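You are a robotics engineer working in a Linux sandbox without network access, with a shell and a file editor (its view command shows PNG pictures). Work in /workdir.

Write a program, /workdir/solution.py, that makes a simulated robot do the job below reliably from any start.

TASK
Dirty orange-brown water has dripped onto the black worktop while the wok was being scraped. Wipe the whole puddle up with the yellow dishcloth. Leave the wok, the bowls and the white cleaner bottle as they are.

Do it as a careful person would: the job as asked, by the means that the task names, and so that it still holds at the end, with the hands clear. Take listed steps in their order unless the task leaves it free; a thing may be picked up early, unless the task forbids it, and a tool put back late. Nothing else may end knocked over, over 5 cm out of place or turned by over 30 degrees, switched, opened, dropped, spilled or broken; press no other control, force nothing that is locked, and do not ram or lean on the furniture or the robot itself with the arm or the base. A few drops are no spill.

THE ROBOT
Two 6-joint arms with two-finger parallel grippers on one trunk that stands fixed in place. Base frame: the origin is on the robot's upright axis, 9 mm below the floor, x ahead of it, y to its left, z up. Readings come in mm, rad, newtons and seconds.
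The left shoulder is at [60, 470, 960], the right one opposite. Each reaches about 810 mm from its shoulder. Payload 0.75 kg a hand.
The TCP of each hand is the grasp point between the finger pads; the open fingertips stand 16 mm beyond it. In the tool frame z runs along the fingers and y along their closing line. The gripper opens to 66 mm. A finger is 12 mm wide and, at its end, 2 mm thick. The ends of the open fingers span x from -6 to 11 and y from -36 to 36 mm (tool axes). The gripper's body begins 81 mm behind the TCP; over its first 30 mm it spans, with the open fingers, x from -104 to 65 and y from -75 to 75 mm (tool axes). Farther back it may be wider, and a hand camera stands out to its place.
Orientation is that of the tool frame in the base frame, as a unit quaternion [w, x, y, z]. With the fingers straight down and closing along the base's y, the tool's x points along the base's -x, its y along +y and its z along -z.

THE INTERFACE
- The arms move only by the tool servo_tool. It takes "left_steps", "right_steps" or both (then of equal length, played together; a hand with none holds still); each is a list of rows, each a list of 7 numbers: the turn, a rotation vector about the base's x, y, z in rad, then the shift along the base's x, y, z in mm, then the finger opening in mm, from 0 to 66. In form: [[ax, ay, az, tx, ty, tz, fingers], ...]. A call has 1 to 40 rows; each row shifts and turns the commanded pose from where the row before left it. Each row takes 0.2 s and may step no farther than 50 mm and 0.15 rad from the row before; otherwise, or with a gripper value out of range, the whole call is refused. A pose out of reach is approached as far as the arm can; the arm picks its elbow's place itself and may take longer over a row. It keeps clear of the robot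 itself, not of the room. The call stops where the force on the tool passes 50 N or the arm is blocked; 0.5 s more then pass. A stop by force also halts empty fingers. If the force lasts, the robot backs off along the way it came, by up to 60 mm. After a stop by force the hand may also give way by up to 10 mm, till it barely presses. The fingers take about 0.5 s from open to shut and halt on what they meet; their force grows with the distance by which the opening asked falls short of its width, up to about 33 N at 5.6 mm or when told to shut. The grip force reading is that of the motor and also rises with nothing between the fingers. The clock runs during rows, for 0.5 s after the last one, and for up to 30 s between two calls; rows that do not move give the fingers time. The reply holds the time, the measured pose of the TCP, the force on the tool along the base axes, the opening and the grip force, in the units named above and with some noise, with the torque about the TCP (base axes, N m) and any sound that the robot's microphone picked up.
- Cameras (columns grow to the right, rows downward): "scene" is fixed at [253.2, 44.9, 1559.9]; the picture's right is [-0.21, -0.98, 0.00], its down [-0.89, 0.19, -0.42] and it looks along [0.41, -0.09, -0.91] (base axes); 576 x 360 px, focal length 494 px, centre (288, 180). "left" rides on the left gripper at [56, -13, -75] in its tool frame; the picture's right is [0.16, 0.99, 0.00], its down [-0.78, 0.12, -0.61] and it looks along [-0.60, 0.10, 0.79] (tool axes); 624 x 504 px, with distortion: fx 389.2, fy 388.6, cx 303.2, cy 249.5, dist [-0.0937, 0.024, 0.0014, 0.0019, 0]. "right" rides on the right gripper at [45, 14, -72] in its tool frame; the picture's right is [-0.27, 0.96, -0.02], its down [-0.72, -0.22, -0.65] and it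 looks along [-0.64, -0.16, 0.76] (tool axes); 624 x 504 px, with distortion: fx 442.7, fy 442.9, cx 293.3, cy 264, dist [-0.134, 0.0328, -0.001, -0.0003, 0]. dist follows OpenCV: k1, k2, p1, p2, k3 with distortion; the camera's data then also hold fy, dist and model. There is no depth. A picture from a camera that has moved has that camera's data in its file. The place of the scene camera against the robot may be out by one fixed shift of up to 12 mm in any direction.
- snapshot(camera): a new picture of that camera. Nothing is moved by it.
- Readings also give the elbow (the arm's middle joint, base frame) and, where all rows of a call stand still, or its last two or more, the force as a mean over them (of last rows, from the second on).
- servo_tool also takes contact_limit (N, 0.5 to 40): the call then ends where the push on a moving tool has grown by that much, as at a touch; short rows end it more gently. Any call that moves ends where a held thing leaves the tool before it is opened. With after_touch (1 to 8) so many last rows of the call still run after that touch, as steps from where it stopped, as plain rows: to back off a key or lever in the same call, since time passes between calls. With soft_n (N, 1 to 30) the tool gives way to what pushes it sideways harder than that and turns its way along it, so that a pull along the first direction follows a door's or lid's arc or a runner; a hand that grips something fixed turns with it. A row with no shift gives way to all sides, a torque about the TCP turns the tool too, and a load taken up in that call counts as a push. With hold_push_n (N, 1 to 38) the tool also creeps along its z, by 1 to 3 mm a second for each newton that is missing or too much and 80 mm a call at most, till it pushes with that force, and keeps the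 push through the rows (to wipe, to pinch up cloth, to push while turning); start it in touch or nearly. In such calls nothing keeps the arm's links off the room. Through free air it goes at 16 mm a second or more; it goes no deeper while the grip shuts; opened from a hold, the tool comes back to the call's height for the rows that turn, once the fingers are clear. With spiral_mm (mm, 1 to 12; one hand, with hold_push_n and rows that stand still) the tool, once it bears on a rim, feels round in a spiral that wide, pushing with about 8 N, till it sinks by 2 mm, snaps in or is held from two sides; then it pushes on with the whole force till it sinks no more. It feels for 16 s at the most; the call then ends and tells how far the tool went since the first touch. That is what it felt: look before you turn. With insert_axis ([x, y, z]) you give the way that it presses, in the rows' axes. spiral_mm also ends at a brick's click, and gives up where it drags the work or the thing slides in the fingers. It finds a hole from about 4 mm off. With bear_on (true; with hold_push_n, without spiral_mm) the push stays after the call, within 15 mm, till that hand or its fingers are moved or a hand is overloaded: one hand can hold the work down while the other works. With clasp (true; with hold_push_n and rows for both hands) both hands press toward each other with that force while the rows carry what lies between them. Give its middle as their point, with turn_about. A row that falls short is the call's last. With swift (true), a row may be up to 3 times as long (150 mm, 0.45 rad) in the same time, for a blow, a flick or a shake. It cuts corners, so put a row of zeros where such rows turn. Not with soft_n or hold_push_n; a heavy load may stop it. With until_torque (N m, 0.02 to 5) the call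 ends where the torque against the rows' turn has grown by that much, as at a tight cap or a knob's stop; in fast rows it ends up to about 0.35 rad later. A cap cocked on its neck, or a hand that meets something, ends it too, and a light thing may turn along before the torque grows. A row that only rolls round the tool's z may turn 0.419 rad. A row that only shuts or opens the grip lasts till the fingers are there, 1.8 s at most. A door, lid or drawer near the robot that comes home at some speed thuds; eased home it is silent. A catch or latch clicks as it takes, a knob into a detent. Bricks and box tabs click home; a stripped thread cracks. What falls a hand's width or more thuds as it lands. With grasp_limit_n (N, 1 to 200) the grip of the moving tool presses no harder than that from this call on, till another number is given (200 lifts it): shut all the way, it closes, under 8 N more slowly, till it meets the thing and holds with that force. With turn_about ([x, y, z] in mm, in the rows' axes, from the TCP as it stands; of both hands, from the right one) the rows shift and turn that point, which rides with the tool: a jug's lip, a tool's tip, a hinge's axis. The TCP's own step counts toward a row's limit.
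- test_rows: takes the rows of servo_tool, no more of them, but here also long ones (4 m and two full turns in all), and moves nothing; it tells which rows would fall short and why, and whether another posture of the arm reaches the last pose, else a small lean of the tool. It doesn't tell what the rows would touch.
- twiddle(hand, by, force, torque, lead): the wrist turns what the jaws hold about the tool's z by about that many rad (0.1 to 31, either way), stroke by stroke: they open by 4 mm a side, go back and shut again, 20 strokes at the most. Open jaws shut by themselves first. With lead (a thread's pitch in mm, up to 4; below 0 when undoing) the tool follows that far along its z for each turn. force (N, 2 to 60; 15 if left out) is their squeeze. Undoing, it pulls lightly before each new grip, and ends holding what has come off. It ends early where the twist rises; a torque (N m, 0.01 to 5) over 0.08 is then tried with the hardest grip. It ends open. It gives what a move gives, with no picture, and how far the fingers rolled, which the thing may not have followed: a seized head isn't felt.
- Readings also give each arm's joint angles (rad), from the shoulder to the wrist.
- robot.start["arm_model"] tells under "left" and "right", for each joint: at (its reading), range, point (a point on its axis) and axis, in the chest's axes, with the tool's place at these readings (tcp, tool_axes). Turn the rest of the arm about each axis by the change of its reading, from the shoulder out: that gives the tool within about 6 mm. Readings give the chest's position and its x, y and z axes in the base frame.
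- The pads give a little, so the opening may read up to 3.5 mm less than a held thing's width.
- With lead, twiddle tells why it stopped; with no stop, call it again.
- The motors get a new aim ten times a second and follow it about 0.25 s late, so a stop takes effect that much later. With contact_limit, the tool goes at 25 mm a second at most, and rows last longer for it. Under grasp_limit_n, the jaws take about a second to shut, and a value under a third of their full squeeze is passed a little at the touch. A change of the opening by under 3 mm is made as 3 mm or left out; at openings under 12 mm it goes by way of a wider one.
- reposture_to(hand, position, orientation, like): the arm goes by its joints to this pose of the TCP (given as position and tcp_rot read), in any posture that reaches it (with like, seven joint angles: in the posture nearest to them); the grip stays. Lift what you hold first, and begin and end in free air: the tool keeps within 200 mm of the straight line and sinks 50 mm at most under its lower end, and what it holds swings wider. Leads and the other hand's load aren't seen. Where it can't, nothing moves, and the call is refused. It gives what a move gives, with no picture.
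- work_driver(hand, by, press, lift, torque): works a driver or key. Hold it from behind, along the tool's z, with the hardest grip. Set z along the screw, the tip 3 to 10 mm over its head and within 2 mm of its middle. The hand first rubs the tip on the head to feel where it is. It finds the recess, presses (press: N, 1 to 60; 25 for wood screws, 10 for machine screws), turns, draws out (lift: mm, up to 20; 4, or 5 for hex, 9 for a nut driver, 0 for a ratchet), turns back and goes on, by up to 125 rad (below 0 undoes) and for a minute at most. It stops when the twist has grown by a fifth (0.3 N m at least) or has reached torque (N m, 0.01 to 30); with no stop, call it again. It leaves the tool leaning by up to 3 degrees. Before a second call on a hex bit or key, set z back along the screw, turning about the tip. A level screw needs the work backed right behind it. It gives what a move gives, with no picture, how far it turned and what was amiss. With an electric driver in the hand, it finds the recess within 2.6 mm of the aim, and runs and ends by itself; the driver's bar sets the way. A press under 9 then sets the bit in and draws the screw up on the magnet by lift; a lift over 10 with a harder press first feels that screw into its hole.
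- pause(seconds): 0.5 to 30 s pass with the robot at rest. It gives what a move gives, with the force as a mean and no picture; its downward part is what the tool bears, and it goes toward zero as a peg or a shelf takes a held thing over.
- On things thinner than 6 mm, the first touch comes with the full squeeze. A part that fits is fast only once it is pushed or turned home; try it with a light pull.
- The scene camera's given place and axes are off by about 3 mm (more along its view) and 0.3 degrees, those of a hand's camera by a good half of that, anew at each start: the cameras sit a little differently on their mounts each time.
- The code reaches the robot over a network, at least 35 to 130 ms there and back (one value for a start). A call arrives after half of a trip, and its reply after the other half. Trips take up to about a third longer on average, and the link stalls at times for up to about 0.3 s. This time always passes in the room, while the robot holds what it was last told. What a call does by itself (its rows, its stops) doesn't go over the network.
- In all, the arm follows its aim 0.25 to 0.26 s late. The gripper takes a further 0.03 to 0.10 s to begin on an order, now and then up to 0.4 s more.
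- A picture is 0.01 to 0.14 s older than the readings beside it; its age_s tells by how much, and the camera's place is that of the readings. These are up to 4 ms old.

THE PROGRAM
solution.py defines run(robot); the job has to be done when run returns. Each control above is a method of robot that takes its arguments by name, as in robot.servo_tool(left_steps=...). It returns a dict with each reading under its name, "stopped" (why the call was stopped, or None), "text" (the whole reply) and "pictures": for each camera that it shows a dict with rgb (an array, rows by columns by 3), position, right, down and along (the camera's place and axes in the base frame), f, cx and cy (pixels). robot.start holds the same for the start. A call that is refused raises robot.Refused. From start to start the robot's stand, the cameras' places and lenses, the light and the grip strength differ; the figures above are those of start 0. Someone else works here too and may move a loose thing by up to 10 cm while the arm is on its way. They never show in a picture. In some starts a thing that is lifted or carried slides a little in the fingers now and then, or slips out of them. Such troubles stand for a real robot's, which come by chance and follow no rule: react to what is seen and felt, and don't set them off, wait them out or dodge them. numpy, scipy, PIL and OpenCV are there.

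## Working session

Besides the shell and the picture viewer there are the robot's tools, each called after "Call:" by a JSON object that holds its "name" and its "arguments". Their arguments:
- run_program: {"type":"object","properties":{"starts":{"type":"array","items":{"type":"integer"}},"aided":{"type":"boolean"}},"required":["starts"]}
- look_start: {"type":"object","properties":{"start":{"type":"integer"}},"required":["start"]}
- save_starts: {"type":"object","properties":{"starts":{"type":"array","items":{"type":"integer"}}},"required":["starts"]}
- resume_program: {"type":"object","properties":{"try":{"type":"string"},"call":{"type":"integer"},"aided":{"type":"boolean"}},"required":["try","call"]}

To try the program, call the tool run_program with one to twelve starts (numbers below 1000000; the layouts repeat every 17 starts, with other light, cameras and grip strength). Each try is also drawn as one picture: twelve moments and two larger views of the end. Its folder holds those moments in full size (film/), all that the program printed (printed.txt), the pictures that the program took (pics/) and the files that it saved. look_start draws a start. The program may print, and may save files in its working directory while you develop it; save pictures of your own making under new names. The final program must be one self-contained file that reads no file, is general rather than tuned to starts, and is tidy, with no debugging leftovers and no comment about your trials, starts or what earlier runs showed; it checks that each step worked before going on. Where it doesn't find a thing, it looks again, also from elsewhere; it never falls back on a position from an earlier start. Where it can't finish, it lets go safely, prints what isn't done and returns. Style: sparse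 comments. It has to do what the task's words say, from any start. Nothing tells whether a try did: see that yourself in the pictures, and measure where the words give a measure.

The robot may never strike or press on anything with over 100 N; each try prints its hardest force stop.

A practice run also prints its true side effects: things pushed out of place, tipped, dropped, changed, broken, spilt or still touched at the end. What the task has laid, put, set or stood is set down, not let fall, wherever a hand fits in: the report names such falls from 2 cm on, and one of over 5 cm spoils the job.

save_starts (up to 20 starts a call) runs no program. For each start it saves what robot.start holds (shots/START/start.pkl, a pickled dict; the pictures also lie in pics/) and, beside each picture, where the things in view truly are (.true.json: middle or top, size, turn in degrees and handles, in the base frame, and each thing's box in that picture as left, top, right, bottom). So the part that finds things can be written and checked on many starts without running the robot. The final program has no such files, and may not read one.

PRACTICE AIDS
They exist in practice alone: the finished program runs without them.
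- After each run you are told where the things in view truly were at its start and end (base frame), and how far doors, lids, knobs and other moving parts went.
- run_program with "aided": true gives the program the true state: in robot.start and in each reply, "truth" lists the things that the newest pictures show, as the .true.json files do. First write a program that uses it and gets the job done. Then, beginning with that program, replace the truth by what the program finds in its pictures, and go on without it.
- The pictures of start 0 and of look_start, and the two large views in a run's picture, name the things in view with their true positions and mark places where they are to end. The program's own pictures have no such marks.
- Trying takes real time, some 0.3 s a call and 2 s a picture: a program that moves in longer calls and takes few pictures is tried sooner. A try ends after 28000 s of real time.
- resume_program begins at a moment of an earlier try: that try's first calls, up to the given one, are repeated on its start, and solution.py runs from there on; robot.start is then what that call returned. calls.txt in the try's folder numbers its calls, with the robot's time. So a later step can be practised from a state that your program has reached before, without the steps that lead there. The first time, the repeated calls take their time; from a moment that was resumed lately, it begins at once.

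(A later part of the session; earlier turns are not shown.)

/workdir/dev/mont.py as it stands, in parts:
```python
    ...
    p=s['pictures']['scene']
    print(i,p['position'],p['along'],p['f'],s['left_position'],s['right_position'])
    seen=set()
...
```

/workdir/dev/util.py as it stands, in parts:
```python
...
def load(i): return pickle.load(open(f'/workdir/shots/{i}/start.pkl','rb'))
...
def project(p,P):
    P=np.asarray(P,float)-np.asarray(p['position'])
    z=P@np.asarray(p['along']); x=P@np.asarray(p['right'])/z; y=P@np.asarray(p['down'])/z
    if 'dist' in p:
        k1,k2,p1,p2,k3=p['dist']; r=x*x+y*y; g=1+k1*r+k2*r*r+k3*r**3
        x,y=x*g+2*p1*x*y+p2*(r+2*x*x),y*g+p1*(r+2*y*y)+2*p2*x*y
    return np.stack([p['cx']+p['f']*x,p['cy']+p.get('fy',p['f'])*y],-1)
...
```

Call:
{"name": "run_program", "arguments": {"starts": [8], "aided": true}}

```text
start 8: the program ran to its end; ended at 14 s after 12 calls; force stops 0; side effects: none; picture: runs/003_start8/film.png
truly, at the start (base frame, mm): yellow dishcloth middle [456.0, -136.0, 759.0], its own corners [[353.0, -144.0, 752.0], [434.0, -228.0, 755.0], [564.0, -145.0, 755.0], [474.0, -43.0, 752.0]], 73% lying open; pot cleaner nozzle cap middle [438.0, 255.0, 928.0], turned -119.0 degrees; pot cleaner bottle middle [438.0, 255.0, 837.0], turned -119.0 degrees; rose-pattern rice bowl middle [526.0, 43.0, 845.0], turned 38.0 degrees; rose-pattern rice bowl middle [526.0, 43.0, 828.0], turned 158.0 degrees; rose-pattern rice bowl middle [526.0, 43.0, 811.0], turned -112.0 degrees; rose-pattern rice bowl middle [526.0, 43.0, 794.0], turned 158.0 degrees; rose-pattern rice bowl middle [526.0, 43.0, 777.0], turned 128.0 degrees; white soup bowl middle [612.0, 215.0, 849.0], turned 78.0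 degrees; white soup bowl middle [612.0, 215.0, 832.0], turned -162.0 degrees; white soup bowl middle [612.0, 215.0, 815.0], turned -72.0 degrees; white soup bowl middle [612.0, 215.0, 798.0], turned -162.0 degrees; white soup bowl middle [612.0, 215.0, 781.0], turned 168.0 degrees; glass bowl middle [661.0, 66.0, 845.0], turned 60.0 degrees; plain rice bowl middle [616.0, -54.0, 872.0], turned 30.0 degrees; glass bowl middle [661.0, 66.0, 828.0], turned -180.0 degrees
truly, at the end (base frame, mm): yellow dishcloth middle [456.0, -136.0, 759.0], its own corners [[353.0, -144.0, 752.0], [434.0, -228.0, 755.0], [564.0, -145.0, 755.0], [474.0, -43.0, 752.0]], 73% lying open; pot cleaner nozzle cap middle [438.0, 255.0, 928.0], turned -119.0 degrees; pot cleaner bottle middle [438.0, 255.0, 837.0], turned -119.0 degrees; rose-pattern rice bowl middle [526.0, 43.0, 845.0], turned 38.0 degrees; white serving bowl middle [583.0, 660.0, 868.0], turned -90.0 degrees; rose-pattern rice bowl middle [526.0, 43.0, 828.0], turned 158.0 degrees; white serving bowl middle [583.0, 660.0, 850.0], turned -90.0 degrees; plain rice bowl middle [616.0, -54.0, 872.0], turned 30.0 degrees; flowered serving bowl middle [583.0, 660.0, 832.0], turned -90.0 degrees; rose-pattern rice bowl middle [526.0, 43.0, 811.0], turned -112.0 degrees; white soup bowl middle [612.0, 215.0, 849.0], turned 78.0 degrees; plain rice bowl middle [616.0, -54.0, 853.0], turned -120.0 degrees; flowered serving bowl middle [583.0, 660.0, 814.0], turned -90.0 degrees; white soup bowl middle [612.0, 215.0, 832.0], turned -162.0 degrees; rose-pattern rice bowl middle [526.0, 43.0, 794.0], turned 158.0 degrees; white serving bowl middle [583.0, 660.0, 796.0], turned -90.0 degrees
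truly, parts that move: tap spout turns from 0 (shut) to 45 (open) degrees: 0 at the start, 0 to 0 on the way, 0 at the end
asked [330, 430, 1080] got [337.2, 429.2, 1079.8] [-0.5  0.2  0. ] []
asked [340, -150, 1150] got [340.8, -148.3, 1154.7] [-0.1 -0.5  0.2] []
asked [340, -30, 1180] got [340.3, -31.4, 1181.4] [-0.3  0.  -0.8] []
asked [340, -30, 1180] got [338.4, -29.3, 1177.3] [0.2 0.7 0.2] []
asked [340, -30, 1180] got [341.6, -29.2, 1171.5] [-1.4  0.2 -0.5] []
asked [340, -30, 1180] got [341.9, -29.0, 1174.8] [-0.5  0.8 -0.6] []
```

```bash
cd /workdir/dev && cat > g1.py <<'E'
from util import *
from scipy.spatial.transform import Rotation as Rot
out=pickle.load(open('../runs/003_start8/out.pkl','rb'))
ims=[]
for k,(r,p) in enumerate(out):
    q=r['right_tcp_rot']; R=Rot.from_quat([*q[1:],q[0]]).as_matrix(); t=np.array(r['right_position'])
    a=R[:,0] if k<2 else R[:,1]
    res=0.45
    Z,A=np.meshgrid(np.arange(60,-300,-res),np.arange(-130,130,res))
    P=t+Z[...,None]*R[:,2]+A[...,None]*a
    uv=project(p,P).astype(np.float32)
    im=cv2.remap(p['rgb'][:,:,::-1].copy(),uv[...,0],uv[...,1],cv2.INTER_CUBIC)
    im=(255*(im/255.)**0.6).astype(np.uint8)
    for z in range(-300,51,50):
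        x=int((60-z)/res); cv2.line(im,(x,0),(x,2000),(0,0,255),1); cv2.putText(im,str(z),(x+2,14),0,0.45,(0,255,255))
    for z in range(-100,101,50):
        x=int((z+130)/res); cv2.line(im,(0,x),(2000,x),(0,0,255),1); cv2.putText(im,str(z),(2,x),0,0.45,(0,255,255))
    ims.append(im)
cv2.imwrite('g1.png',np.vstack([np.hstack(ims[:2]),np.hstack(ims[2:])]))
E
python3 g1.py; ls ../runs/003_start8/pics
```

```text
000_left.json
000_left.png
000_right.json
000_right.png
000_scene.json
000_scene.png
005_scene.json
005_scene.png
007_scene.json
007_scene.png
008_right.json
008_right.png
010_scene.json
010_scene.png
011_right.json
011_right.png
013_scene.json
013_scene.png
```

View /workdir/dev/g1.png

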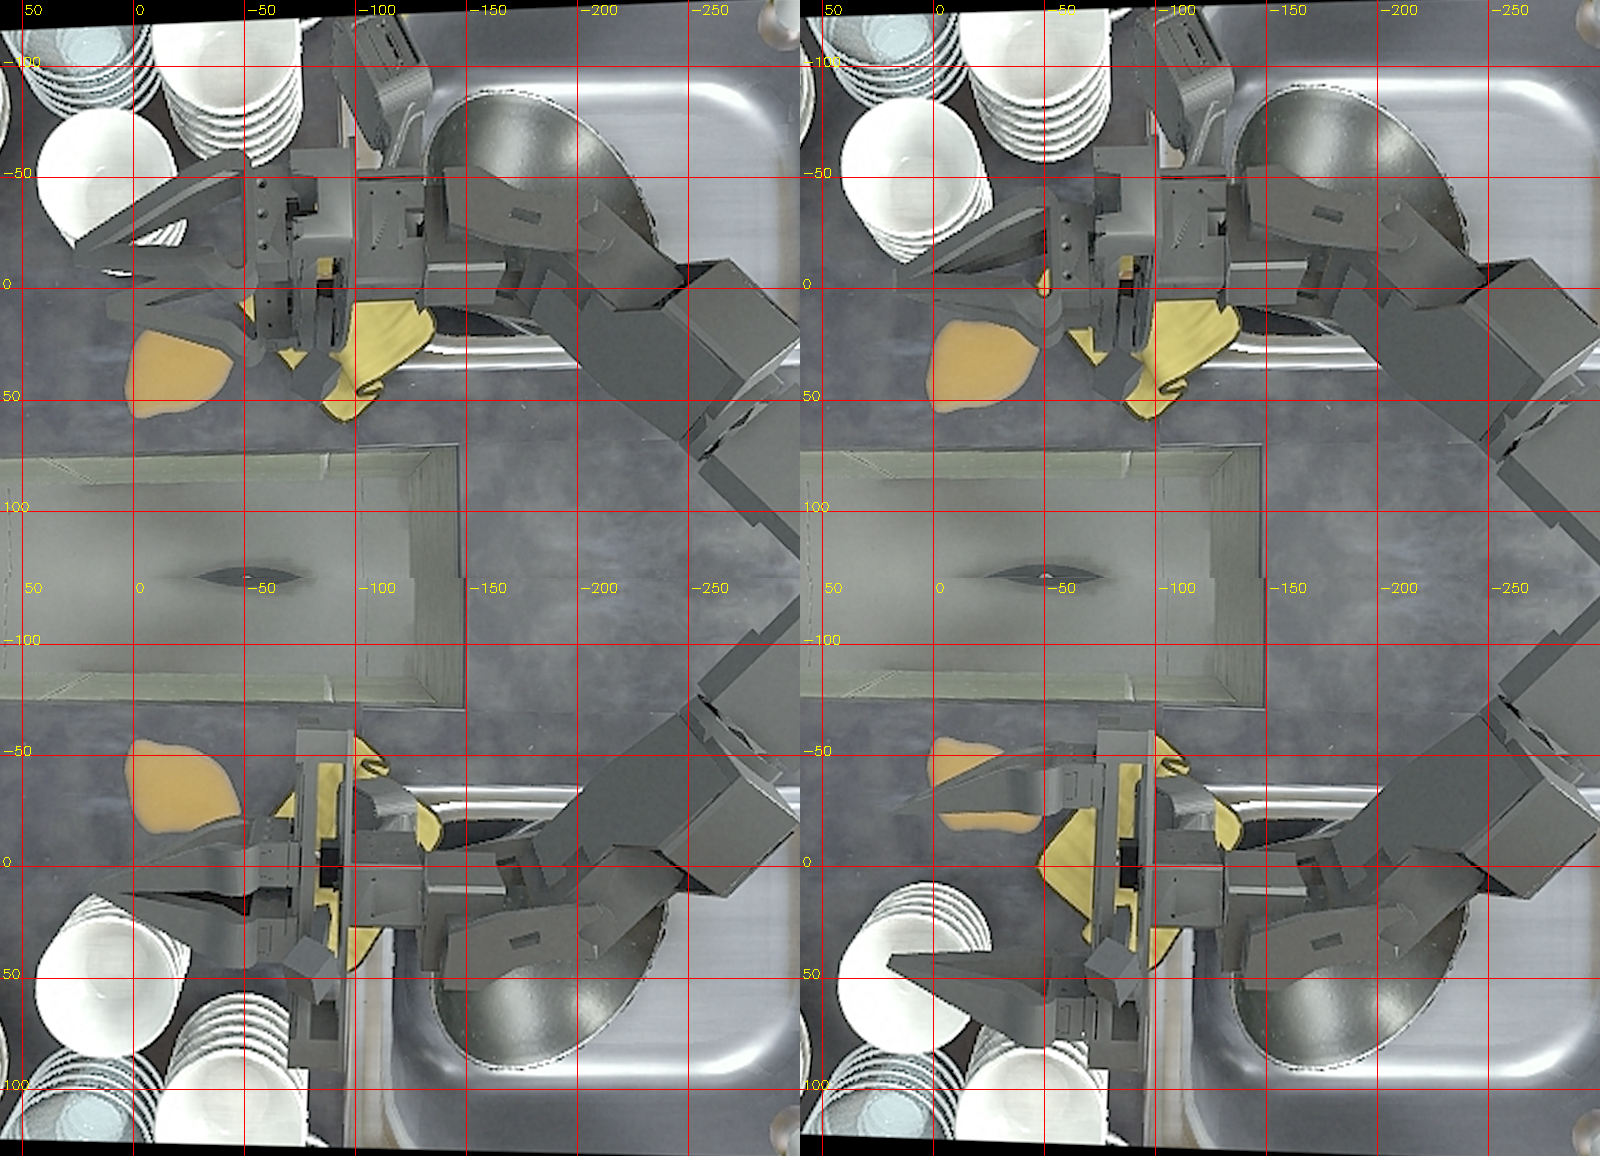

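```bash
cd /workdir && cat > dev/base.py <<'E'
import numpy as np, pickle
from scipy.spatial.transform import Rotation as Rot
np.set_printoptions(suppress=True,precision=1)
def quat(q): return Rot.from_quat([q[1],q[2],q[3],q[0]])
def pose(heading,tilt,roll=0):
    h,t,r=np.radians([heading,tilt,roll])
    D=Rot.from_matrix([[-1,0,0],[0,1,0],[0,0,-1]])
    return Rot.from_euler('z',h)*Rot.from_euler('y',-t)*Rot.from_euler('z',r)*D
class Arm:
    def __init__(s,robot,h):
        s.robot,s.h=robot,h; s.r=robot.start; s.sync(); s.w=s.r[h+'_gripper_width'] if s.r[h+'_gripper_width']>30 else 0
        s.w=min(s.w,66)
    def sync(s): s.cp,s.cR=s.p,s.R
    p=property(lambda s:np.array(s.r[s.h+'_position']))
    R=property(lambda s:quat(s.r[s.h+'_tcp_rot']))
    def rows(s,rows,**k):
        s.r=s.robot.servo_tool(**{s.h+'_steps':[[float(v) for v in r] for r in rows]},**k)
        extra=[l for l in s.r['text'].split('\n') if not l.startswith(('left_','right_','chest','time')) and 'joints allow' not in l]
        print('t',s.r['time'],'cmd',s.cp,'got',s.p,np.degrees((s.R*s.cR.inv()).as_rotvec()),'F',s.r[s.h+'_force'],'w',s.r[s.h+'_gripper_width'],s.r[s.h+'_grip_force'],extra)
        return s.r
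    def go(s,p=None,R=None,w=None,step=30,still=0,**k):
        p=s.cp if p is None else np.array(p,float); R=s.cR if R is None else R
        if w is not None: s.w=w
        d=p-s.cp; rv=(R*s.cR.inv()).as_rotvec()
        n=min(int(max(np.linalg.norm(d)/step,np.linalg.norm(rv)/0.12))+1,40-still)
        s.cp,s.cR=p,R
        r=s.rows([[*(rv/n),*(d/n),s.w]]*n+[[0]*6+[s.w]]*still,**k)
        if r['stopped']: s.cp=s.p
        return r
E
cat > dev/e1.py <<'E'
def run(robot):
    L,A=Arm(robot,'left'),Arm(robot,'right')
    t=[x for x in robot.start['truth'] if 'dishcloth' in x['name']][0]
    oc=np.array(t['own_corners']); ex=(oc[2]-oc[0]); ex[2]=0; ex/=np.linalg.norm(ex); ey=np.array([-ex[1],ex[0],0])
    c=np.array(t['centre']); c[2]=oc[0,2]-3
    W=lambda u,v,h:c+u*ex+v*ey+np.array([0,0,h])
    def snap():
        robot.snapshot(camera='scene'); r=robot.snapshot(camera='right')
        print([ (x['centre'],x['top_z']) for x in r['truth'] if 'dishcloth' in x['name']])
    L.go([330,430,1080])
    R=pose(24,28)
    z=R.apply([0,0,1])
    g=W(-45,-8,0)-16*z
    A.go(g-z*130,R,60); snap()
    A.go(g-z*45); snap()
    A.go(g-z*0,step=4,contact_limit=8); snap()
    A.go(w=0,still=3); snap()
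    A.go(A.cp+[0,0,15],step=8); 
    A.go(W(-65,60,20)-16*z,step=10); snap()
    A.go(W(-55,140,20)-16*z,step=10); snap()
    A.go(W(-65,140,170)-16*z,step=15); snap()
    A.go(W(-160,-100,250)-16*z,step=25); snap()
E
cat dev/base.py dev/e1.py > solution.py
```

```text
(no output)
```

Call:
{"name": "run_program", "arguments": {"starts": [8], "aided": true}}

```text
start 8: the program ran to its end; ended at 26 s after 26 calls; force stops 0; side effects: cloth is still touched; picture: runs/004_start8/film.png
truly, at the start (base frame, mm): yellow dishcloth middle [456.0, -136.0, 759.0], its own corners [[353.0, -144.0, 752.0], [434.0, -228.0, 755.0], [564.0, -145.0, 755.0], [474.0, -43.0, 752.0]], 73% lying open; pot cleaner nozzle cap middle [438.0, 255.0, 928.0], turned -119.0 degrees; pot cleaner bottle middle [438.0, 255.0, 837.0], turned -119.0 degrees; rose-pattern rice bowl middle [526.0, 43.0, 845.0], turned 38.0 degrees; rose-pattern rice bowl middle [526.0, 43.0, 828.0], turned 158.0 degrees; rose-pattern rice bowl middle [526.0, 43.0, 811.0], turned -112.0 degrees; rose-pattern rice bowl middle [526.0, 43.0, 794.0], turned 158.0 degrees; rose-pattern rice bowl middle [526.0, 43.0, 777.0], turned 128.0 degrees; white soup bowl middle [612.0, 215.0, 849.0], turned 78.0 degrees; white soup bowl middle [612.0, 215.0, 832.0], turned -162.0 degrees; white soup bowl middle [612.0, 215.0, 815.0], turned -72.0 degrees; white soup bowl middle [612.0, 215.0, 798.0], turned -162.0 degrees; white soup bowl middle [612.0, 215.0, 781.0], turned 168.0 degrees; glass bowl middle [661.0, 66.0, 845.0], turned 60.0 degrees; plain rice bowl middle [616.0, -54.0, 872.0], turned 30.0 degrees; glass bowl middle [661.0, 66.0, 828.0], turned -180.0 degrees
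truly, at the end (base frame, mm): yellow dishcloth middle [316.0, -241.0, 953.0], its own corners [[258.0, -245.0, 964.0], [301.0, -265.0, 957.0], [353.0, -262.0, 879.0], [314.0, -250.0, 876.0]], 17% lying open; pot cleaner nozzle cap middle [438.0, 255.0, 928.0], turned -119.0 degrees; pot cleaner bottle middle [438.0, 255.0, 837.0], turned -119.0 degrees; plain rice bowl middle [616.0, -54.0, 872.0], turned 30.0 degrees; rose-pattern rice bowl middle [526.0, 43.0, 845.0], turned 38.0 degrees; plain rice bowl middle [616.0, -54.0, 853.0], turned -120.0 degrees; rose-pattern rice bowl middle [526.0, 43.0, 828.0], turned 158.0 degrees; plain rice bowl middle [616.0, -54.0, 835.0], turned 30.0 degrees; black wok middle [526.0, -272.0, 695.0], turned 120.0 degrees; rose-pattern rice bowl middle [526.0, 43.0, 811.0], turned -112.0 degrees; plain rice bowl middle [616.0, -54.0, 816.0], turned 90.0 degrees; white soup bowl middle [612.0, 215.0, 849.0], turned 78.0 degrees; rose-pattern rice bowl middle [526.0, 43.0, 794.0], turned 158.0 degrees; plain rice bowl middle [616.0, -54.0, 798.0], turned 90.0 degrees; white soup bowl middle [612.0, 215.0, 832.0], turned -162.0 degrees; rose-pattern rice bowl middle [526.0, 43.0, 777.0], turned 128.0 degrees
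truly, parts that move: tap spout turns from 0 (shut) to 45 (open) degrees: 0 at the start, 0 to 0 on the way, 0 at the end
t 2.8 cmd [ 330.  430. 1080.] got [ 336.   427.8 1080. ] [-0.7  0.   0. ] F [10.8, -2.0, 4.7] w 66.0 0.1 []
t 4.8 cmd [ 348.3 -171.7  877.9] got [ 349.8 -171.3  886.4] [ 0.6 -0.2 -0.3] F [2.0, 1.2, 6.0] w 60.0 0.1 []
[([456.0, -136.0, 759.0], 781.0)]
t 6.3 cmd [ 384.8 -155.4  802.9] got [ 380.  -159.2  807.6] [ 0.  -0.1  0.3] F [-8.2, -7.6, 6.1] w 60.0 0.1 []
[([456.0, -136.0, 759.0], 781.0)]
t 10.0 cmd [ 404.1 -146.8  763.1] got [ 403.  -148.5  774.9] [ 0.5 -1.1  0.7] F [5.0, 5.8, -0.7] w 60.0 0.1 ["stopped in row 12 (right hand): the force on the tool changed by as much as was asked; the commanded pose now lies on the row's line, as far along as the tool got"]
[([458.0, -135.0, 757.0], 773.0)]
t 13.1 cmd [ 403.  -148.5  774.9] got [ 401.7 -147.7  775.8] [ 0.6 -0.9  0.7] F [2.1, -0.6, 1.2] w 7.4 18.3 []
[([458.0, -136.0, 759.0], 786.0)]
t 14.5 cmd [ 403.  -148.5  789.9] got [ 399.5 -151.4  777.7] [-0.4 -0.   0.6] F [8.4, 8.9, -11.0] w 7.4 18.4 []
t 16.7 cmd [384.4 -78.7 783.1] got [384.5 -82.4 786.6] [ 0.4 -1.1  0.8] F [-6.9, -12.9, 4.6] w 7.2 18.1 []
[([439.0, -97.0, 762.0], 796.0)]
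t 19.3 cmd [394.8   1.2 783.1] got [394.5  -1.1 785.4] [ 0.4 -1.1  0.3] F [-8.7, -15.7, 3.8] w 7.2 18.3 []
[([439.0, -37.0, 764.0], 795.0)]
t 22.4 cmd [384.8   1.3 933.1] got [383.5  -1.2 908.1] [-1.8  0.1  0.3] F [1.1, 0.2, -8.7] w 7.2 18.0 []
[([412.0, -10.0, 847.0], 918.0)]
t 25.5 cmd [ 288.7 -238.3 1013.1] got [ 289.9 -232.5 1014.6] [ 0.1 -0.7  0.6] F [6.6, 12.3, 0.1] w 7.2 17.9 []
[([317.0, -240.0, 953.0], 1024.0)]
```

```bash
cd /workdir && cat > dev/sheet.py <<'E'
import sys,glob,cv2,numpy as np
d=sys.argv[1]; cams=sys.argv[2].split(','); cols=int(sys.argv[3]); w=int(sys.argv[4])
fs=sorted(f for f in glob.glob(d+'/pics/*.png') if any(c in f.split('/')[-1] for c in cams))
if len(sys.argv)>5: fs=eval('fs['+sys.argv[5]+']')
ims=[]
for f in fs:
    im=cv2.imread(f); h=int(w*(0.625 if cams==['scene'] else 0.81)); s=min(w/im.shape[1],h/im.shape[0])
    im=cv2.resize(im,None,fx=s,fy=s,interpolation=cv2.INTER_AREA)[:h,:w]; o=np.zeros((h,w,3),np.uint8); o[:im.shape[0],:im.shape[1]]=im
    cv2.putText(o,f.split('/')[-1][:-4],(3,14),0,0.5,(0,0,255),1); ims.append(o)
while len(ims)%cols: ims.append(ims[0]*0)
cv2.imwrite('/workdir/dev/sheet.png',np.vstack([np.hstack(ims[k:k+cols]) for k in range(0,len(ims),cols)]))
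E
python3 dev/sheet.py runs/004_start8 scene,right 4 420 2:
```

```text
(no output)
```

View /workdir/dev/sheet.png

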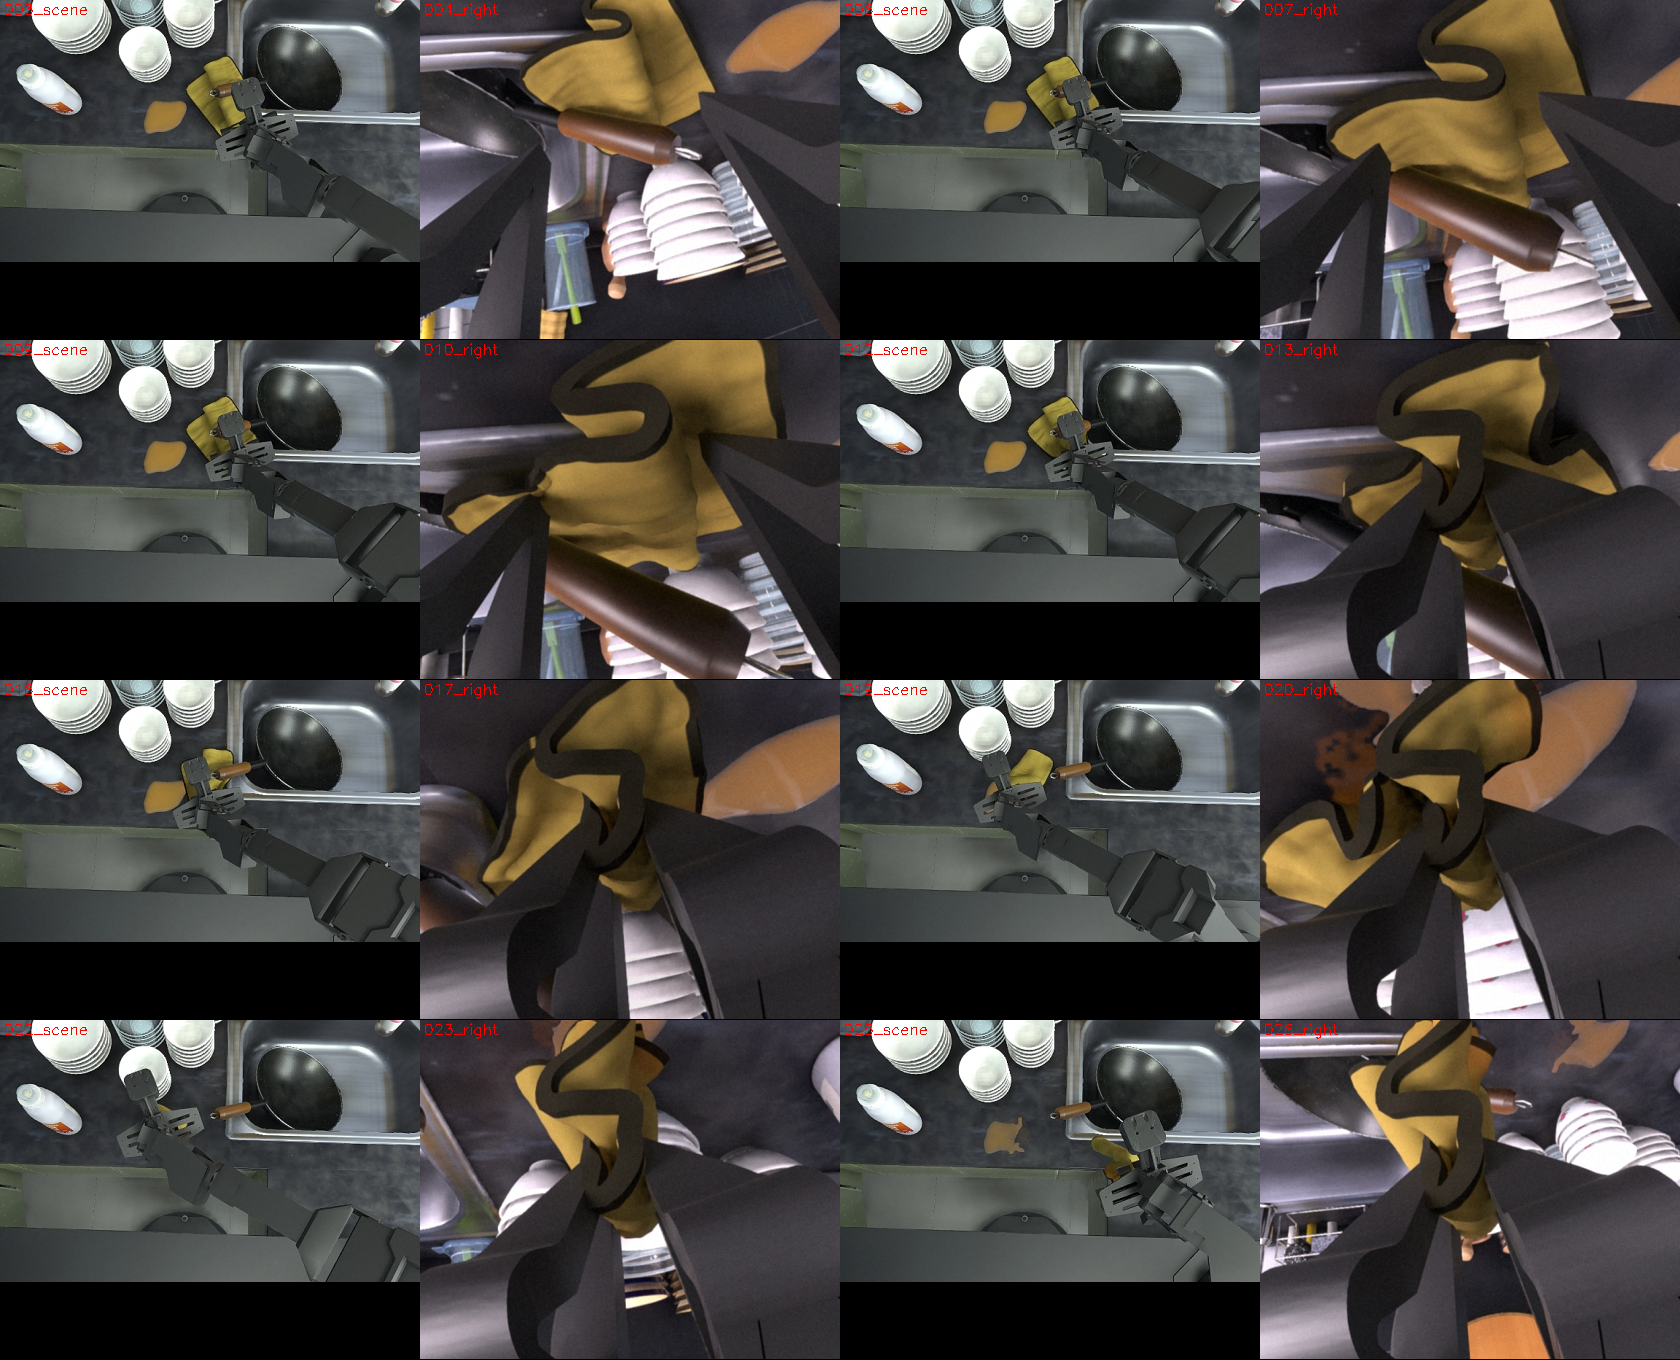

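```bash
cd /workdir && python3 - <<'E'
import cv2,numpy as np
d='runs/004_start8/pics/'
a=cv2.resize(cv2.imread(d+'025_scene.png')[100:226,160:316],None,fx=4,fy=4,interpolation=cv2.INTER_CUBIC)
cv2.imwrite('dev/sheet.png',np.hstack([a,cv2.imread(d+'020_right.png')]))
E
cat runs/004_start8/calls.txt | tr '\n' ';'
cat > dev/e2.py <<'E'
def run(robot):
    A=Arm(robot,'right'); A.w=0
    c=np.array([456,-136,749.]); ex=np.array([1,0,0.]); ey=np.array([0,1.,0])
    W=lambda u,v,h:c+u*ex+v*ey+np.array([0,0,h])
    def snap():
        robot.snapshot(camera='scene'); r=robot.snapshot(camera='right')
        print([ (x['centre'],x['top_z']) for x in r['truth'] if 'dishcloth' in x['name']])
    R=pose(24,28)
    z=R.apply([0,0,1])
    A.go(W(-65,75,0)-16*z,step=4,contact_limit=8); snap()
    r=A.rows([[0,0,0,0,0,0,0]]*5,hold_push_n=5,insert_axis=[0,0,-1]); print(r['text'])
    for k in range(4):
        A.rows([[0,0,0,0,6,0,0]]*5,hold_push_n=5,insert_axis=[0,0,-1])
    snap()
    A.rows([[0,0,0,0,-6,0,0]]*20,hold_push_n=5,insert_axis=[0,0,-1]); snap()
    A.sync()
    A.go(W(-75,100,170)-16*z,step=15)
    for k in range(3): A.go(still=5)
    A.go(W(-160,-100,250)-16*z,step=25); snap()
E
cat dev/base.py dev/e2.py > solution.py
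```

```text
1 2.8 s servo_tool;2 4.8 s servo_tool;3 4.9 s snapshot;4 5.0 s snapshot;5 6.3 s servo_tool;6 6.5 s snapshot;7 6.6 s snapshot;8 10.0 s servo_tool;9 10.1 s snapshot;10 10.3 s snapshot;11 13.1 s servo_tool;12 13.2 s snapshot;13 13.3 s snapshot;14 14.5 s servo_tool;15 16.7 s servo_tool;16 16.8 s snapshot;17 16.9 s snapshot;18 19.3 s servo_tool;19 19.4 s snapshot;20 19.6 s snapshot;21 22.4 s servo_tool;22 22.5 s snapshot;23 22.6 s snapshot;24 25.5 s servo_tool;25 25.7 s snapshot;26 25.8 s snapshot;
```

View /workdir/dev/sheet.png

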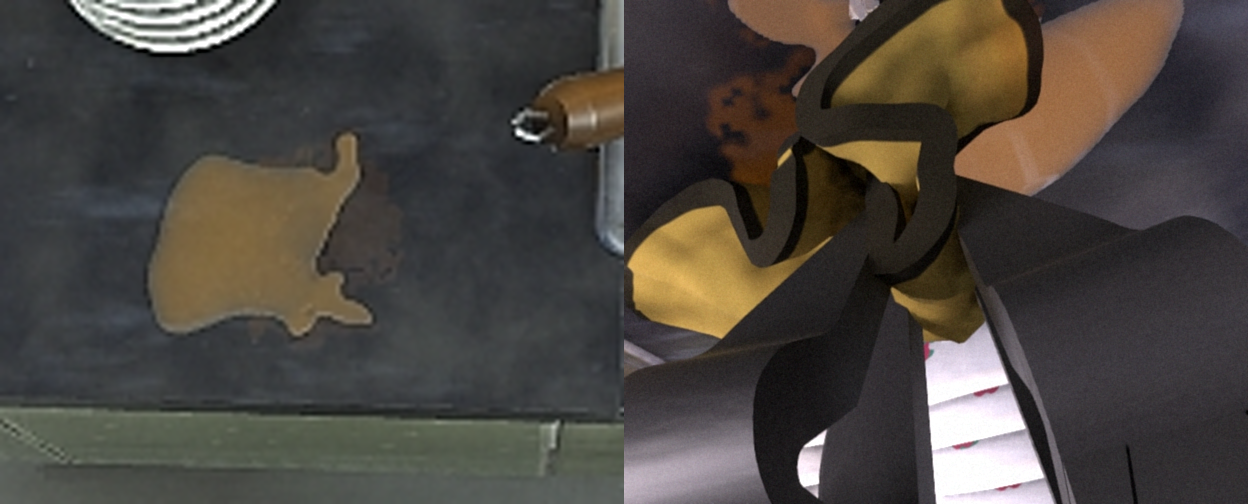

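Call:
{"name": "resume_program", "arguments": {"try": "runs/004_start8", "call": 15, "aided": true}}

```text
start 8: the program ran to its end; ended at 44 s after 20 calls; force stops 0; side effects: cloth is still touched; picture: runs/005_start8/film.png
truly, at the start (base frame, mm): yellow dishcloth middle [456.0, -136.0, 759.0], its own corners [[353.0, -144.0, 752.0], [434.0, -228.0, 755.0], [564.0, -145.0, 755.0], [474.0, -43.0, 752.0]], 73% lying open; pot cleaner nozzle cap middle [438.0, 255.0, 928.0], turned -119.0 degrees; pot cleaner bottle middle [438.0, 255.0, 837.0], turned -119.0 degrees; rose-pattern rice bowl middle [526.0, 43.0, 845.0], turned 38.0 degrees; rose-pattern rice bowl middle [526.0, 43.0, 828.0], turned 158.0 degrees; rose-pattern rice bowl middle [526.0, 43.0, 811.0], turned -112.0 degrees; rose-pattern rice bowl middle [526.0, 43.0, 794.0], turned 158.0 degrees; rose-pattern rice bowl middle [526.0, 43.0, 777.0], turned 128.0 degrees; white soup bowl middle [612.0, 215.0, 849.0], turned 78.0 degrees; white soup bowl middle [612.0, 215.0, 832.0], turned -162.0 degrees; white soup bowl middle [612.0, 215.0, 815.0], turned -72.0 degrees; white soup bowl middle [612.0, 215.0, 798.0], turned -162.0 degrees; white soup bowl middle [612.0, 215.0, 781.0], turned 168.0 degrees; glass bowl middle [661.0, 66.0, 845.0], turned 60.0 degrees; plain rice bowl middle [616.0, -54.0, 872.0], turned 30.0 degrees; glass bowl middle [661.0, 66.0, 828.0], turned -180.0 degrees
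truly, at the end (base frame, mm): yellow dishcloth middle [319.0, -253.0, 930.0], its own corners [[264.0, -254.0, 938.0], [295.0, -269.0, 928.0], [363.0, -251.0, 857.0], [325.0, -264.0, 851.0]], 18% lying open; pot cleaner nozzle cap middle [438.0, 255.0, 928.0], turned -119.0 degrees; pot cleaner bottle middle [438.0, 255.0, 837.0], turned -119.0 degrees; black wok middle [526.0, -272.0, 695.0], turned 120.0 degrees; plain rice bowl middle [616.0, -54.0, 872.0], turned 30.0 degrees; plain rice bowl middle [616.0, -54.0, 853.0], turned -120.0 degrees; rose-pattern rice bowl middle [526.0, 43.0, 845.0], turned 38.0 degrees; plain rice bowl middle [616.0, -54.0, 835.0], turned 30.0 degrees; rose-pattern rice bowl middle [526.0, 43.0, 828.0], turned 158.0 degrees; plain rice bowl middle [616.0, -54.0, 816.0], turned 90.0 degrees; rose-pattern rice bowl middle [526.0, 43.0, 811.0], turned -112.0 degrees; white soup bowl middle [612.0, 215.0, 849.0], turned 78.0 degrees; plain rice bowl middle [616.0, -54.0, 798.0], turned 90.0 degrees; rose-pattern rice bowl middle [526.0, 43.0, 794.0], turned 158.0 degrees; white soup bowl middle [612.0, 215.0, 832.0], turned -162.0 degrees; plain rice bowl middle [616.0, -54.0, 779.0], turned 60.0 degrees
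truly, parts that move: tap spout turns from 0 (shut) to 45 (open) degrees: 0 at the start, 0 to 0 on the way, 0 at the end
t 19.1 cmd [384.1 -64.1 763.1] got [387.7 -60.9 774.4] [ 0.9 -0.5 -0.1] F [0.9, 0.9, 0.9] w 7.2 18.4 ["stopped in row 8 (right hand): the force on the tool changed by as much as was asked; the commanded pose now lies on the row's line, as far along as the tool got"]
[([439.0, -85.0, 759.0], 785.0)]
t 21.0 cmd [387.7 -60.9 774.4] got [390.  -58.  774.3] [ 1.9 -1.3 -0.2] F [-2.9, -3.2, 11.6] w 7.2 18.4 []
time: 21.0
left_position: [335.5, 429.3, 1080.2]
left_tcp_rot: [-0.006, 0.001, 1.0, 0.0]
left_force: [3.4, 0.6, 2.1]
left_mean force: [3.13, 0.39, 2.77]
left_ft_torque: [-0.06, 0.26, -0.03]
left_gripper_width: 66.0
left_grip_force: 0.0
left_joint angles: [0.145, -0.257, 0.0, 1.78, 0.002, 1.632, 0.143]
left_elbow: [41.1, 473.1, 1265.1]
right_position: [390.0, -58.0, 774.3]
right_tcp_rot: [0.26, -0.202, 0.942, 0.066]
right_force: [-2.9, -3.2, 11.6]
right_mean force: [-0.33, 0.47, 5.98]
right_ft_torque: [-0.31, 0.05, -0.24]
right_gripper_width: 7.2
right_grip_force: 18.4
right_joint angles: [0.995, 0.651, 0.0, 1.728, -0.773, 0.387, 1.243]
right_elbow: [184.9, -278.0, 1162.0]
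right joints allow a turn about the tool's z of: [1.745, -4.363]
chest position: [-0.1, 0.0, 959.9]
chest axes: [[1.0, 0.0, 0.0001], [0.0, 1.0, 0.0], [-0.0001, 0.0, 1.0]]
t 22.6 cmd [387.7 -60.9 774.4] got [393.4 -33.2 774.5] [ 2.1 -1.5 -0.6] F [-6.4, -14.5, 11.2] w 7.2 18.2 []
t 24.2 cmd [387.7 -60.9 774.4] got [393.9  -3.1 774.8] [ 1.8 -1.5 -0.6] F [-7.7, -15.8, 11.1] w 7.2 18.3 []
t 25.8 cmd [387.7 -60.9 774.4] got [395.   26.3 775. ] [ 1.8 -1.5 -0.7] F [-7.1, -18.1, 11.1] w 7.2 18.2 []
t 27.4 cmd [387.7 -60.9 774.4] got [395.6  56.3 775.3] [ 1.8 -1.6 -0.7] F [-7.6, -20.9, 11.4] w 7.2 17.8 []
[([434.0, 19.0, 760.0], 787.0)]
t 32.3 cmd [387.7 -60.9 774.4] got [388.5 -43.7 772.1] [ 3.6 -2.2  1. ] F [4.0, 16.4, 10.6] w 7.2 17.8 []
[([445.0, -31.0, 758.0], 783.0)]
t 35.4 cmd [374.1 -39.1 933.1] got [371.2 -59.9 892. ] [-4.4  2.7 -1.5] F [1.1, -0.3, -10.0] w 7.2 18.1 []
t 37.2 cmd [374.1 -39.1 933.1] got [371.  -59.7 893.1] [-4.3  2.6 -1.5] F [2.4, 2.8, -9.7] w 7.2 18.0 []
t 39.0 cmd [374.1 -39.1 933.1] got [371.  -59.7 893.1] [-4.3  2.6 -1.5] F [2.1, 2.1, -9.9] w 7.2 18.3 []
t 40.8 cmd [374.1 -39.1 933.1] got [371.  -59.7 893.1] [-4.3  2.6 -1.5] F [1.7, 2.1, -8.8] w 7.2 18.3 []
t 43.4 cmd [ 289.1 -239.1 1013.1] got [ 293.  -252.4  991. ] [-2.6  1.7 -1.2] F [8.6, 11.7, 0.0] w 7.2 17.9 []
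[([319.0, -252.0, 930.0], 999.0)]
```

```bash
cd /workdir; ls runs/005_start8/pics/*.png; python3 - <<'E'
import cv2,numpy as np,glob
d='runs/005_start8/pics/'
s=sorted(glob.glob(d+'*scene.png')); r=sorted(glob.glob(d+'*right.png'))
a=cv2.resize(cv2.imread(s[-1])[100:226,140:296],None,fx=4,fy=4,interpolation=cv2.INTER_CUBIC)
cv2.imwrite('dev/sheet.png',np.vstack([np.hstack([cv2.imread(r[-4]),cv2.imread(r[-3])]),np.hstack([cv2.imread(r[-2]),a])]))
E
```

```text
runs/005_start8/pics/021_scene.png
runs/005_start8/pics/022_right.png
runs/005_start8/pics/029_scene.png
runs/005_start8/pics/030_right.png
runs/005_start8/pics/032_scene.png
runs/005_start8/pics/033_right.png
runs/005_start8/pics/040_scene.png
runs/005_start8/pics/041_right.png
```

View /workdir/dev/sheet.png

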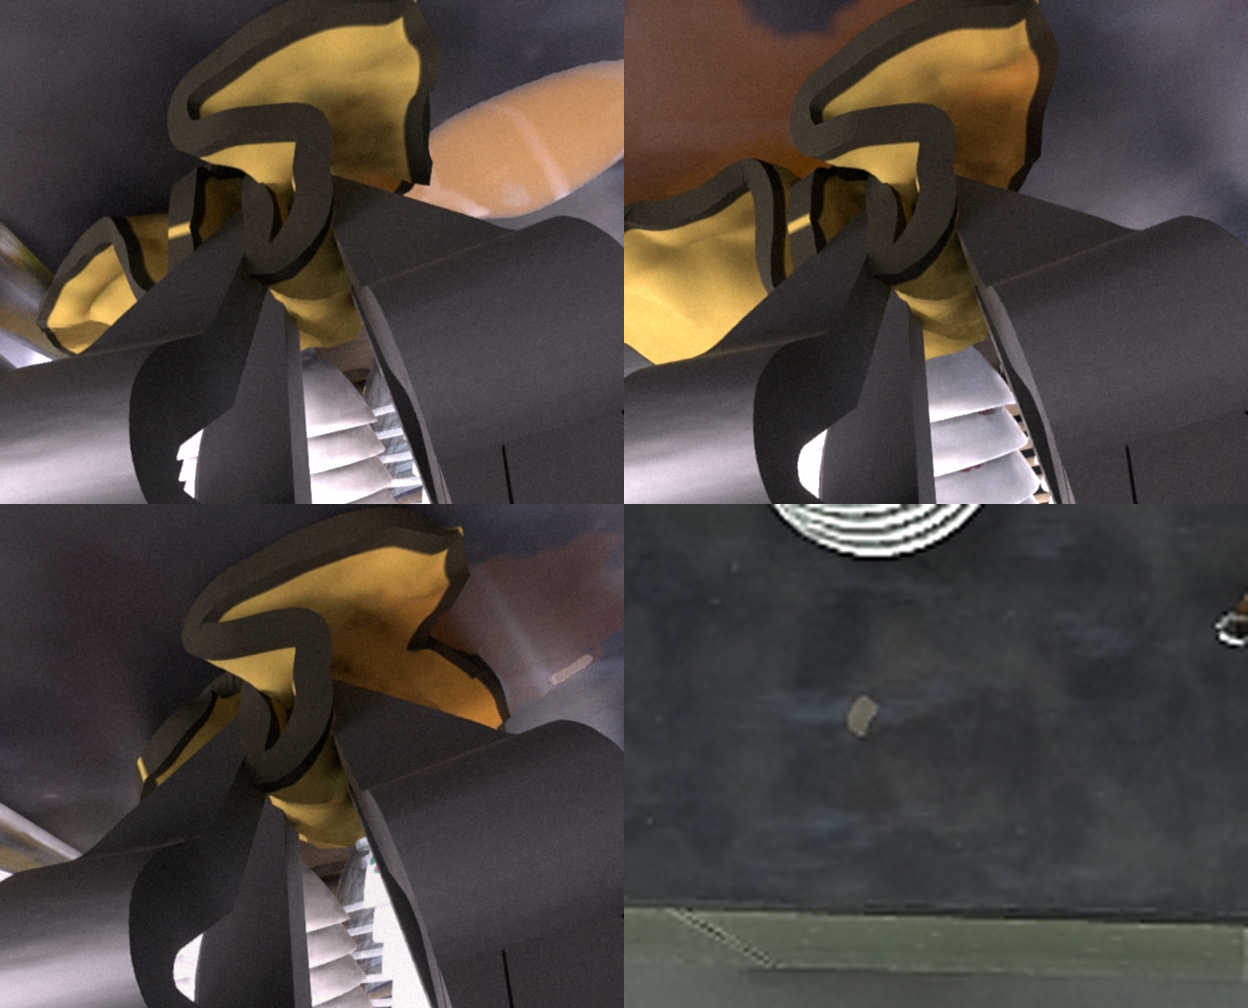

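```bash
cd /workdir && tail -22 runs/005_start8/calls.txt | tr '\n' ';'
cat > dev/e3.py <<'E'
def run(robot):
    A=Arm(robot,'right'); A.w=0
    def snap():
        r=robot.snapshot(camera='scene')
        print([ (x['centre'],x['top_z']) for x in r['truth'] if 'dishcloth' in x['name']])
    A.rows([[0,0,0,0,0,10,0]]*3+[[0,0,0,1,-10,0,0]]*8); snap()
    for k in (3,3,6):
        robot.pause(seconds=k); snap()
    A.rows([[0,0,0,0,0,0,50]]*2); snap()
    A.rows([[0,0,0,-12,-5,22,50]]*5+[[0,0,0,-10,-25,25,50]]*5); snap()
    print(robot.test_rows(right_steps=[[0,0,0,500,0,0,50]])['text'])
E
cat dev/base.py dev/e3.py > solution.py
```

```text
14 14.5 s servo_tool;15 16.7 s servo_tool;16 19.1 s servo_tool;17 19.2 s snapshot;18 19.4 s snapshot;19 21.0 s servo_tool;20 22.6 s servo_tool;21 24.2 s servo_tool;22 25.8 s servo_tool;23 27.4 s servo_tool;24 27.6 s snapshot;25 27.7 s snapshot;26 32.3 s servo_tool;27 32.4 s snapshot;28 32.5 s snapshot;29 35.4 s servo_tool;30 37.2 s servo_tool;31 39.0 s servo_tool;32 40.8 s servo_tool;33 43.4 s servo_tool;34 43.5 s snapshot;35 43.6 s snapshot;
```

Call:
{"name": "resume_program", "arguments": {"try": "runs/005_start8", "call": 26, "aided": true}}

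```text
start 8: the program ran to its end; ended at 54 s after 13 calls; force stops 0; side effects: none; picture: runs/006_start8/film.png
truly, at the start (base frame, mm): yellow dishcloth middle [456.0, -136.0, 759.0], its own corners [[353.0, -144.0, 752.0], [434.0, -228.0, 755.0], [564.0, -145.0, 755.0], [474.0, -43.0, 752.0]], 73% lying open; pot cleaner nozzle cap middle [438.0, 255.0, 928.0], turned -119.0 degrees; pot cleaner bottle middle [438.0, 255.0, 837.0], turned -119.0 degrees; rose-pattern rice bowl middle [526.0, 43.0, 845.0], turned 38.0 degrees; rose-pattern rice bowl middle [526.0, 43.0, 828.0], turned 158.0 degrees; rose-pattern rice bowl middle [526.0, 43.0, 811.0], turned -112.0 degrees; rose-pattern rice bowl middle [526.0, 43.0, 794.0], turned 158.0 degrees; rose-pattern rice bowl middle [526.0, 43.0, 777.0], turned 128.0 degrees; white soup bowl middle [612.0, 215.0, 849.0], turned 78.0 degrees; white soup bowl middle [612.0, 215.0, 832.0], turned -162.0 degrees; white soup bowl middle [612.0, 215.0, 815.0], turned -72.0 degrees; white soup bowl middle [612.0, 215.0, 798.0], turned -162.0 degrees; white soup bowl middle [612.0, 215.0, 781.0], turned 168.0 degrees; glass bowl middle [661.0, 66.0, 845.0], turned 60.0 degrees; plain rice bowl middle [616.0, -54.0, 872.0], turned 30.0 degrees; glass bowl middle [661.0, 66.0, 828.0], turned -180.0 degrees
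truly, at the end (base frame, mm): yellow dishcloth middle [433.0, -108.0, 758.0], its own corners [[356.0, -137.0, 752.0], [441.0, -197.0, 755.0], [522.0, -61.0, 752.0], [421.0, -22.0, 752.0]], 60% lying open; pot cleaner nozzle cap middle [438.0, 255.0, 928.0], turned -119.0 degrees; pot cleaner bottle middle [438.0, 255.0, 837.0], turned -119.0 degrees; white serving bowl middle [583.0, 660.0, 868.0], turned -90.0 degrees; white serving bowl middle [583.0, 660.0, 850.0], turned -90.0 degrees; flowered serving bowl middle [583.0, 660.0, 832.0], turned -90.0 degrees; black wok middle [526.0, -272.0, 695.0], turned 120.0 degrees; white soup bowl middle [612.0, 215.0, 849.0], turned 78.0 degrees; plain rice bowl middle [616.0, -54.0, 872.0], turned 30.0 degrees; flowered serving bowl middle [583.0, 660.0, 814.0], turned -90.0 degrees; white soup bowl middle [612.0, 215.0, 832.0], turned -162.0 degrees; plain rice bowl middle [616.0, -54.0, 853.0], turned -120.0 degrees; white serving bowl middle [583.0, 660.0, 796.0], turned -90.0 degrees; white soup bowl middle [612.0, 215.0, 815.0], turned -72.0 degrees; plain rice bowl middle [616.0, -54.0, 835.0], turned 30.0 degrees; rose-pattern rice bowl middle [526.0, 43.0, 845.0], turned 38.0 degrees
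t 35.1 cmd [388.5 -43.8 771.9] got [ 388.8 -136.4  775.4] [-2.8  2.1 -0.5] F [5.8, 13.1, -5.8] w 7.2 18.3 []
[([432.0, -104.0, 759.0], 787.0)]
[([433.0, -106.0, 759.0], 787.0)]
[([433.0, -106.0, 759.0], 787.0)]
[([433.0, -106.0, 759.0], 787.0)]
t 50.6 cmd [388.5 -43.8 771.9] got [ 391.7 -141.5  775.6] [-3.2  2.2 -0.7] F [5.7, 9.1, -6.6] w 50.0 0.0 []
[([433.0, -107.0, 758.0], 781.0)]
t 53.3 cmd [388.5 -43.8 771.9] got [ 287.7 -285.7 1019.4] [-2.8  1.9 -0.7] F [6.2, 8.3, 0.6] w 50.0 0.0 []
[([433.0, -108.0, 758.0], 780.0)]
right hand would fall short: row 1 (row 1: the arm is stretched; short by 93.0 mm and 0.0 rad; no clear posture reaches the last pose from here)
```

```bash
cd /workdir; python3 - <<'E'
import cv2,numpy as np,glob
s=['runs/004_start8/pics/000_scene.png']+sorted(glob.glob('runs/006_start8/pics/*scene.png'))
s=s[:5]+s[6:]
ims=[cv2.resize(np.clip(cv2.imread(f)[80:216,160:356]*1.8,0,255).astype(np.uint8),None,fx=2.5,fy=2.5,interpolation=cv2.INTER_CUBIC) for f in s]
cv2.imwrite('dev/sheet.png',np.vstack([np.hstack(ims[:3]),np.hstack(ims[3:6])]))
E
```

```text
(no output)
```

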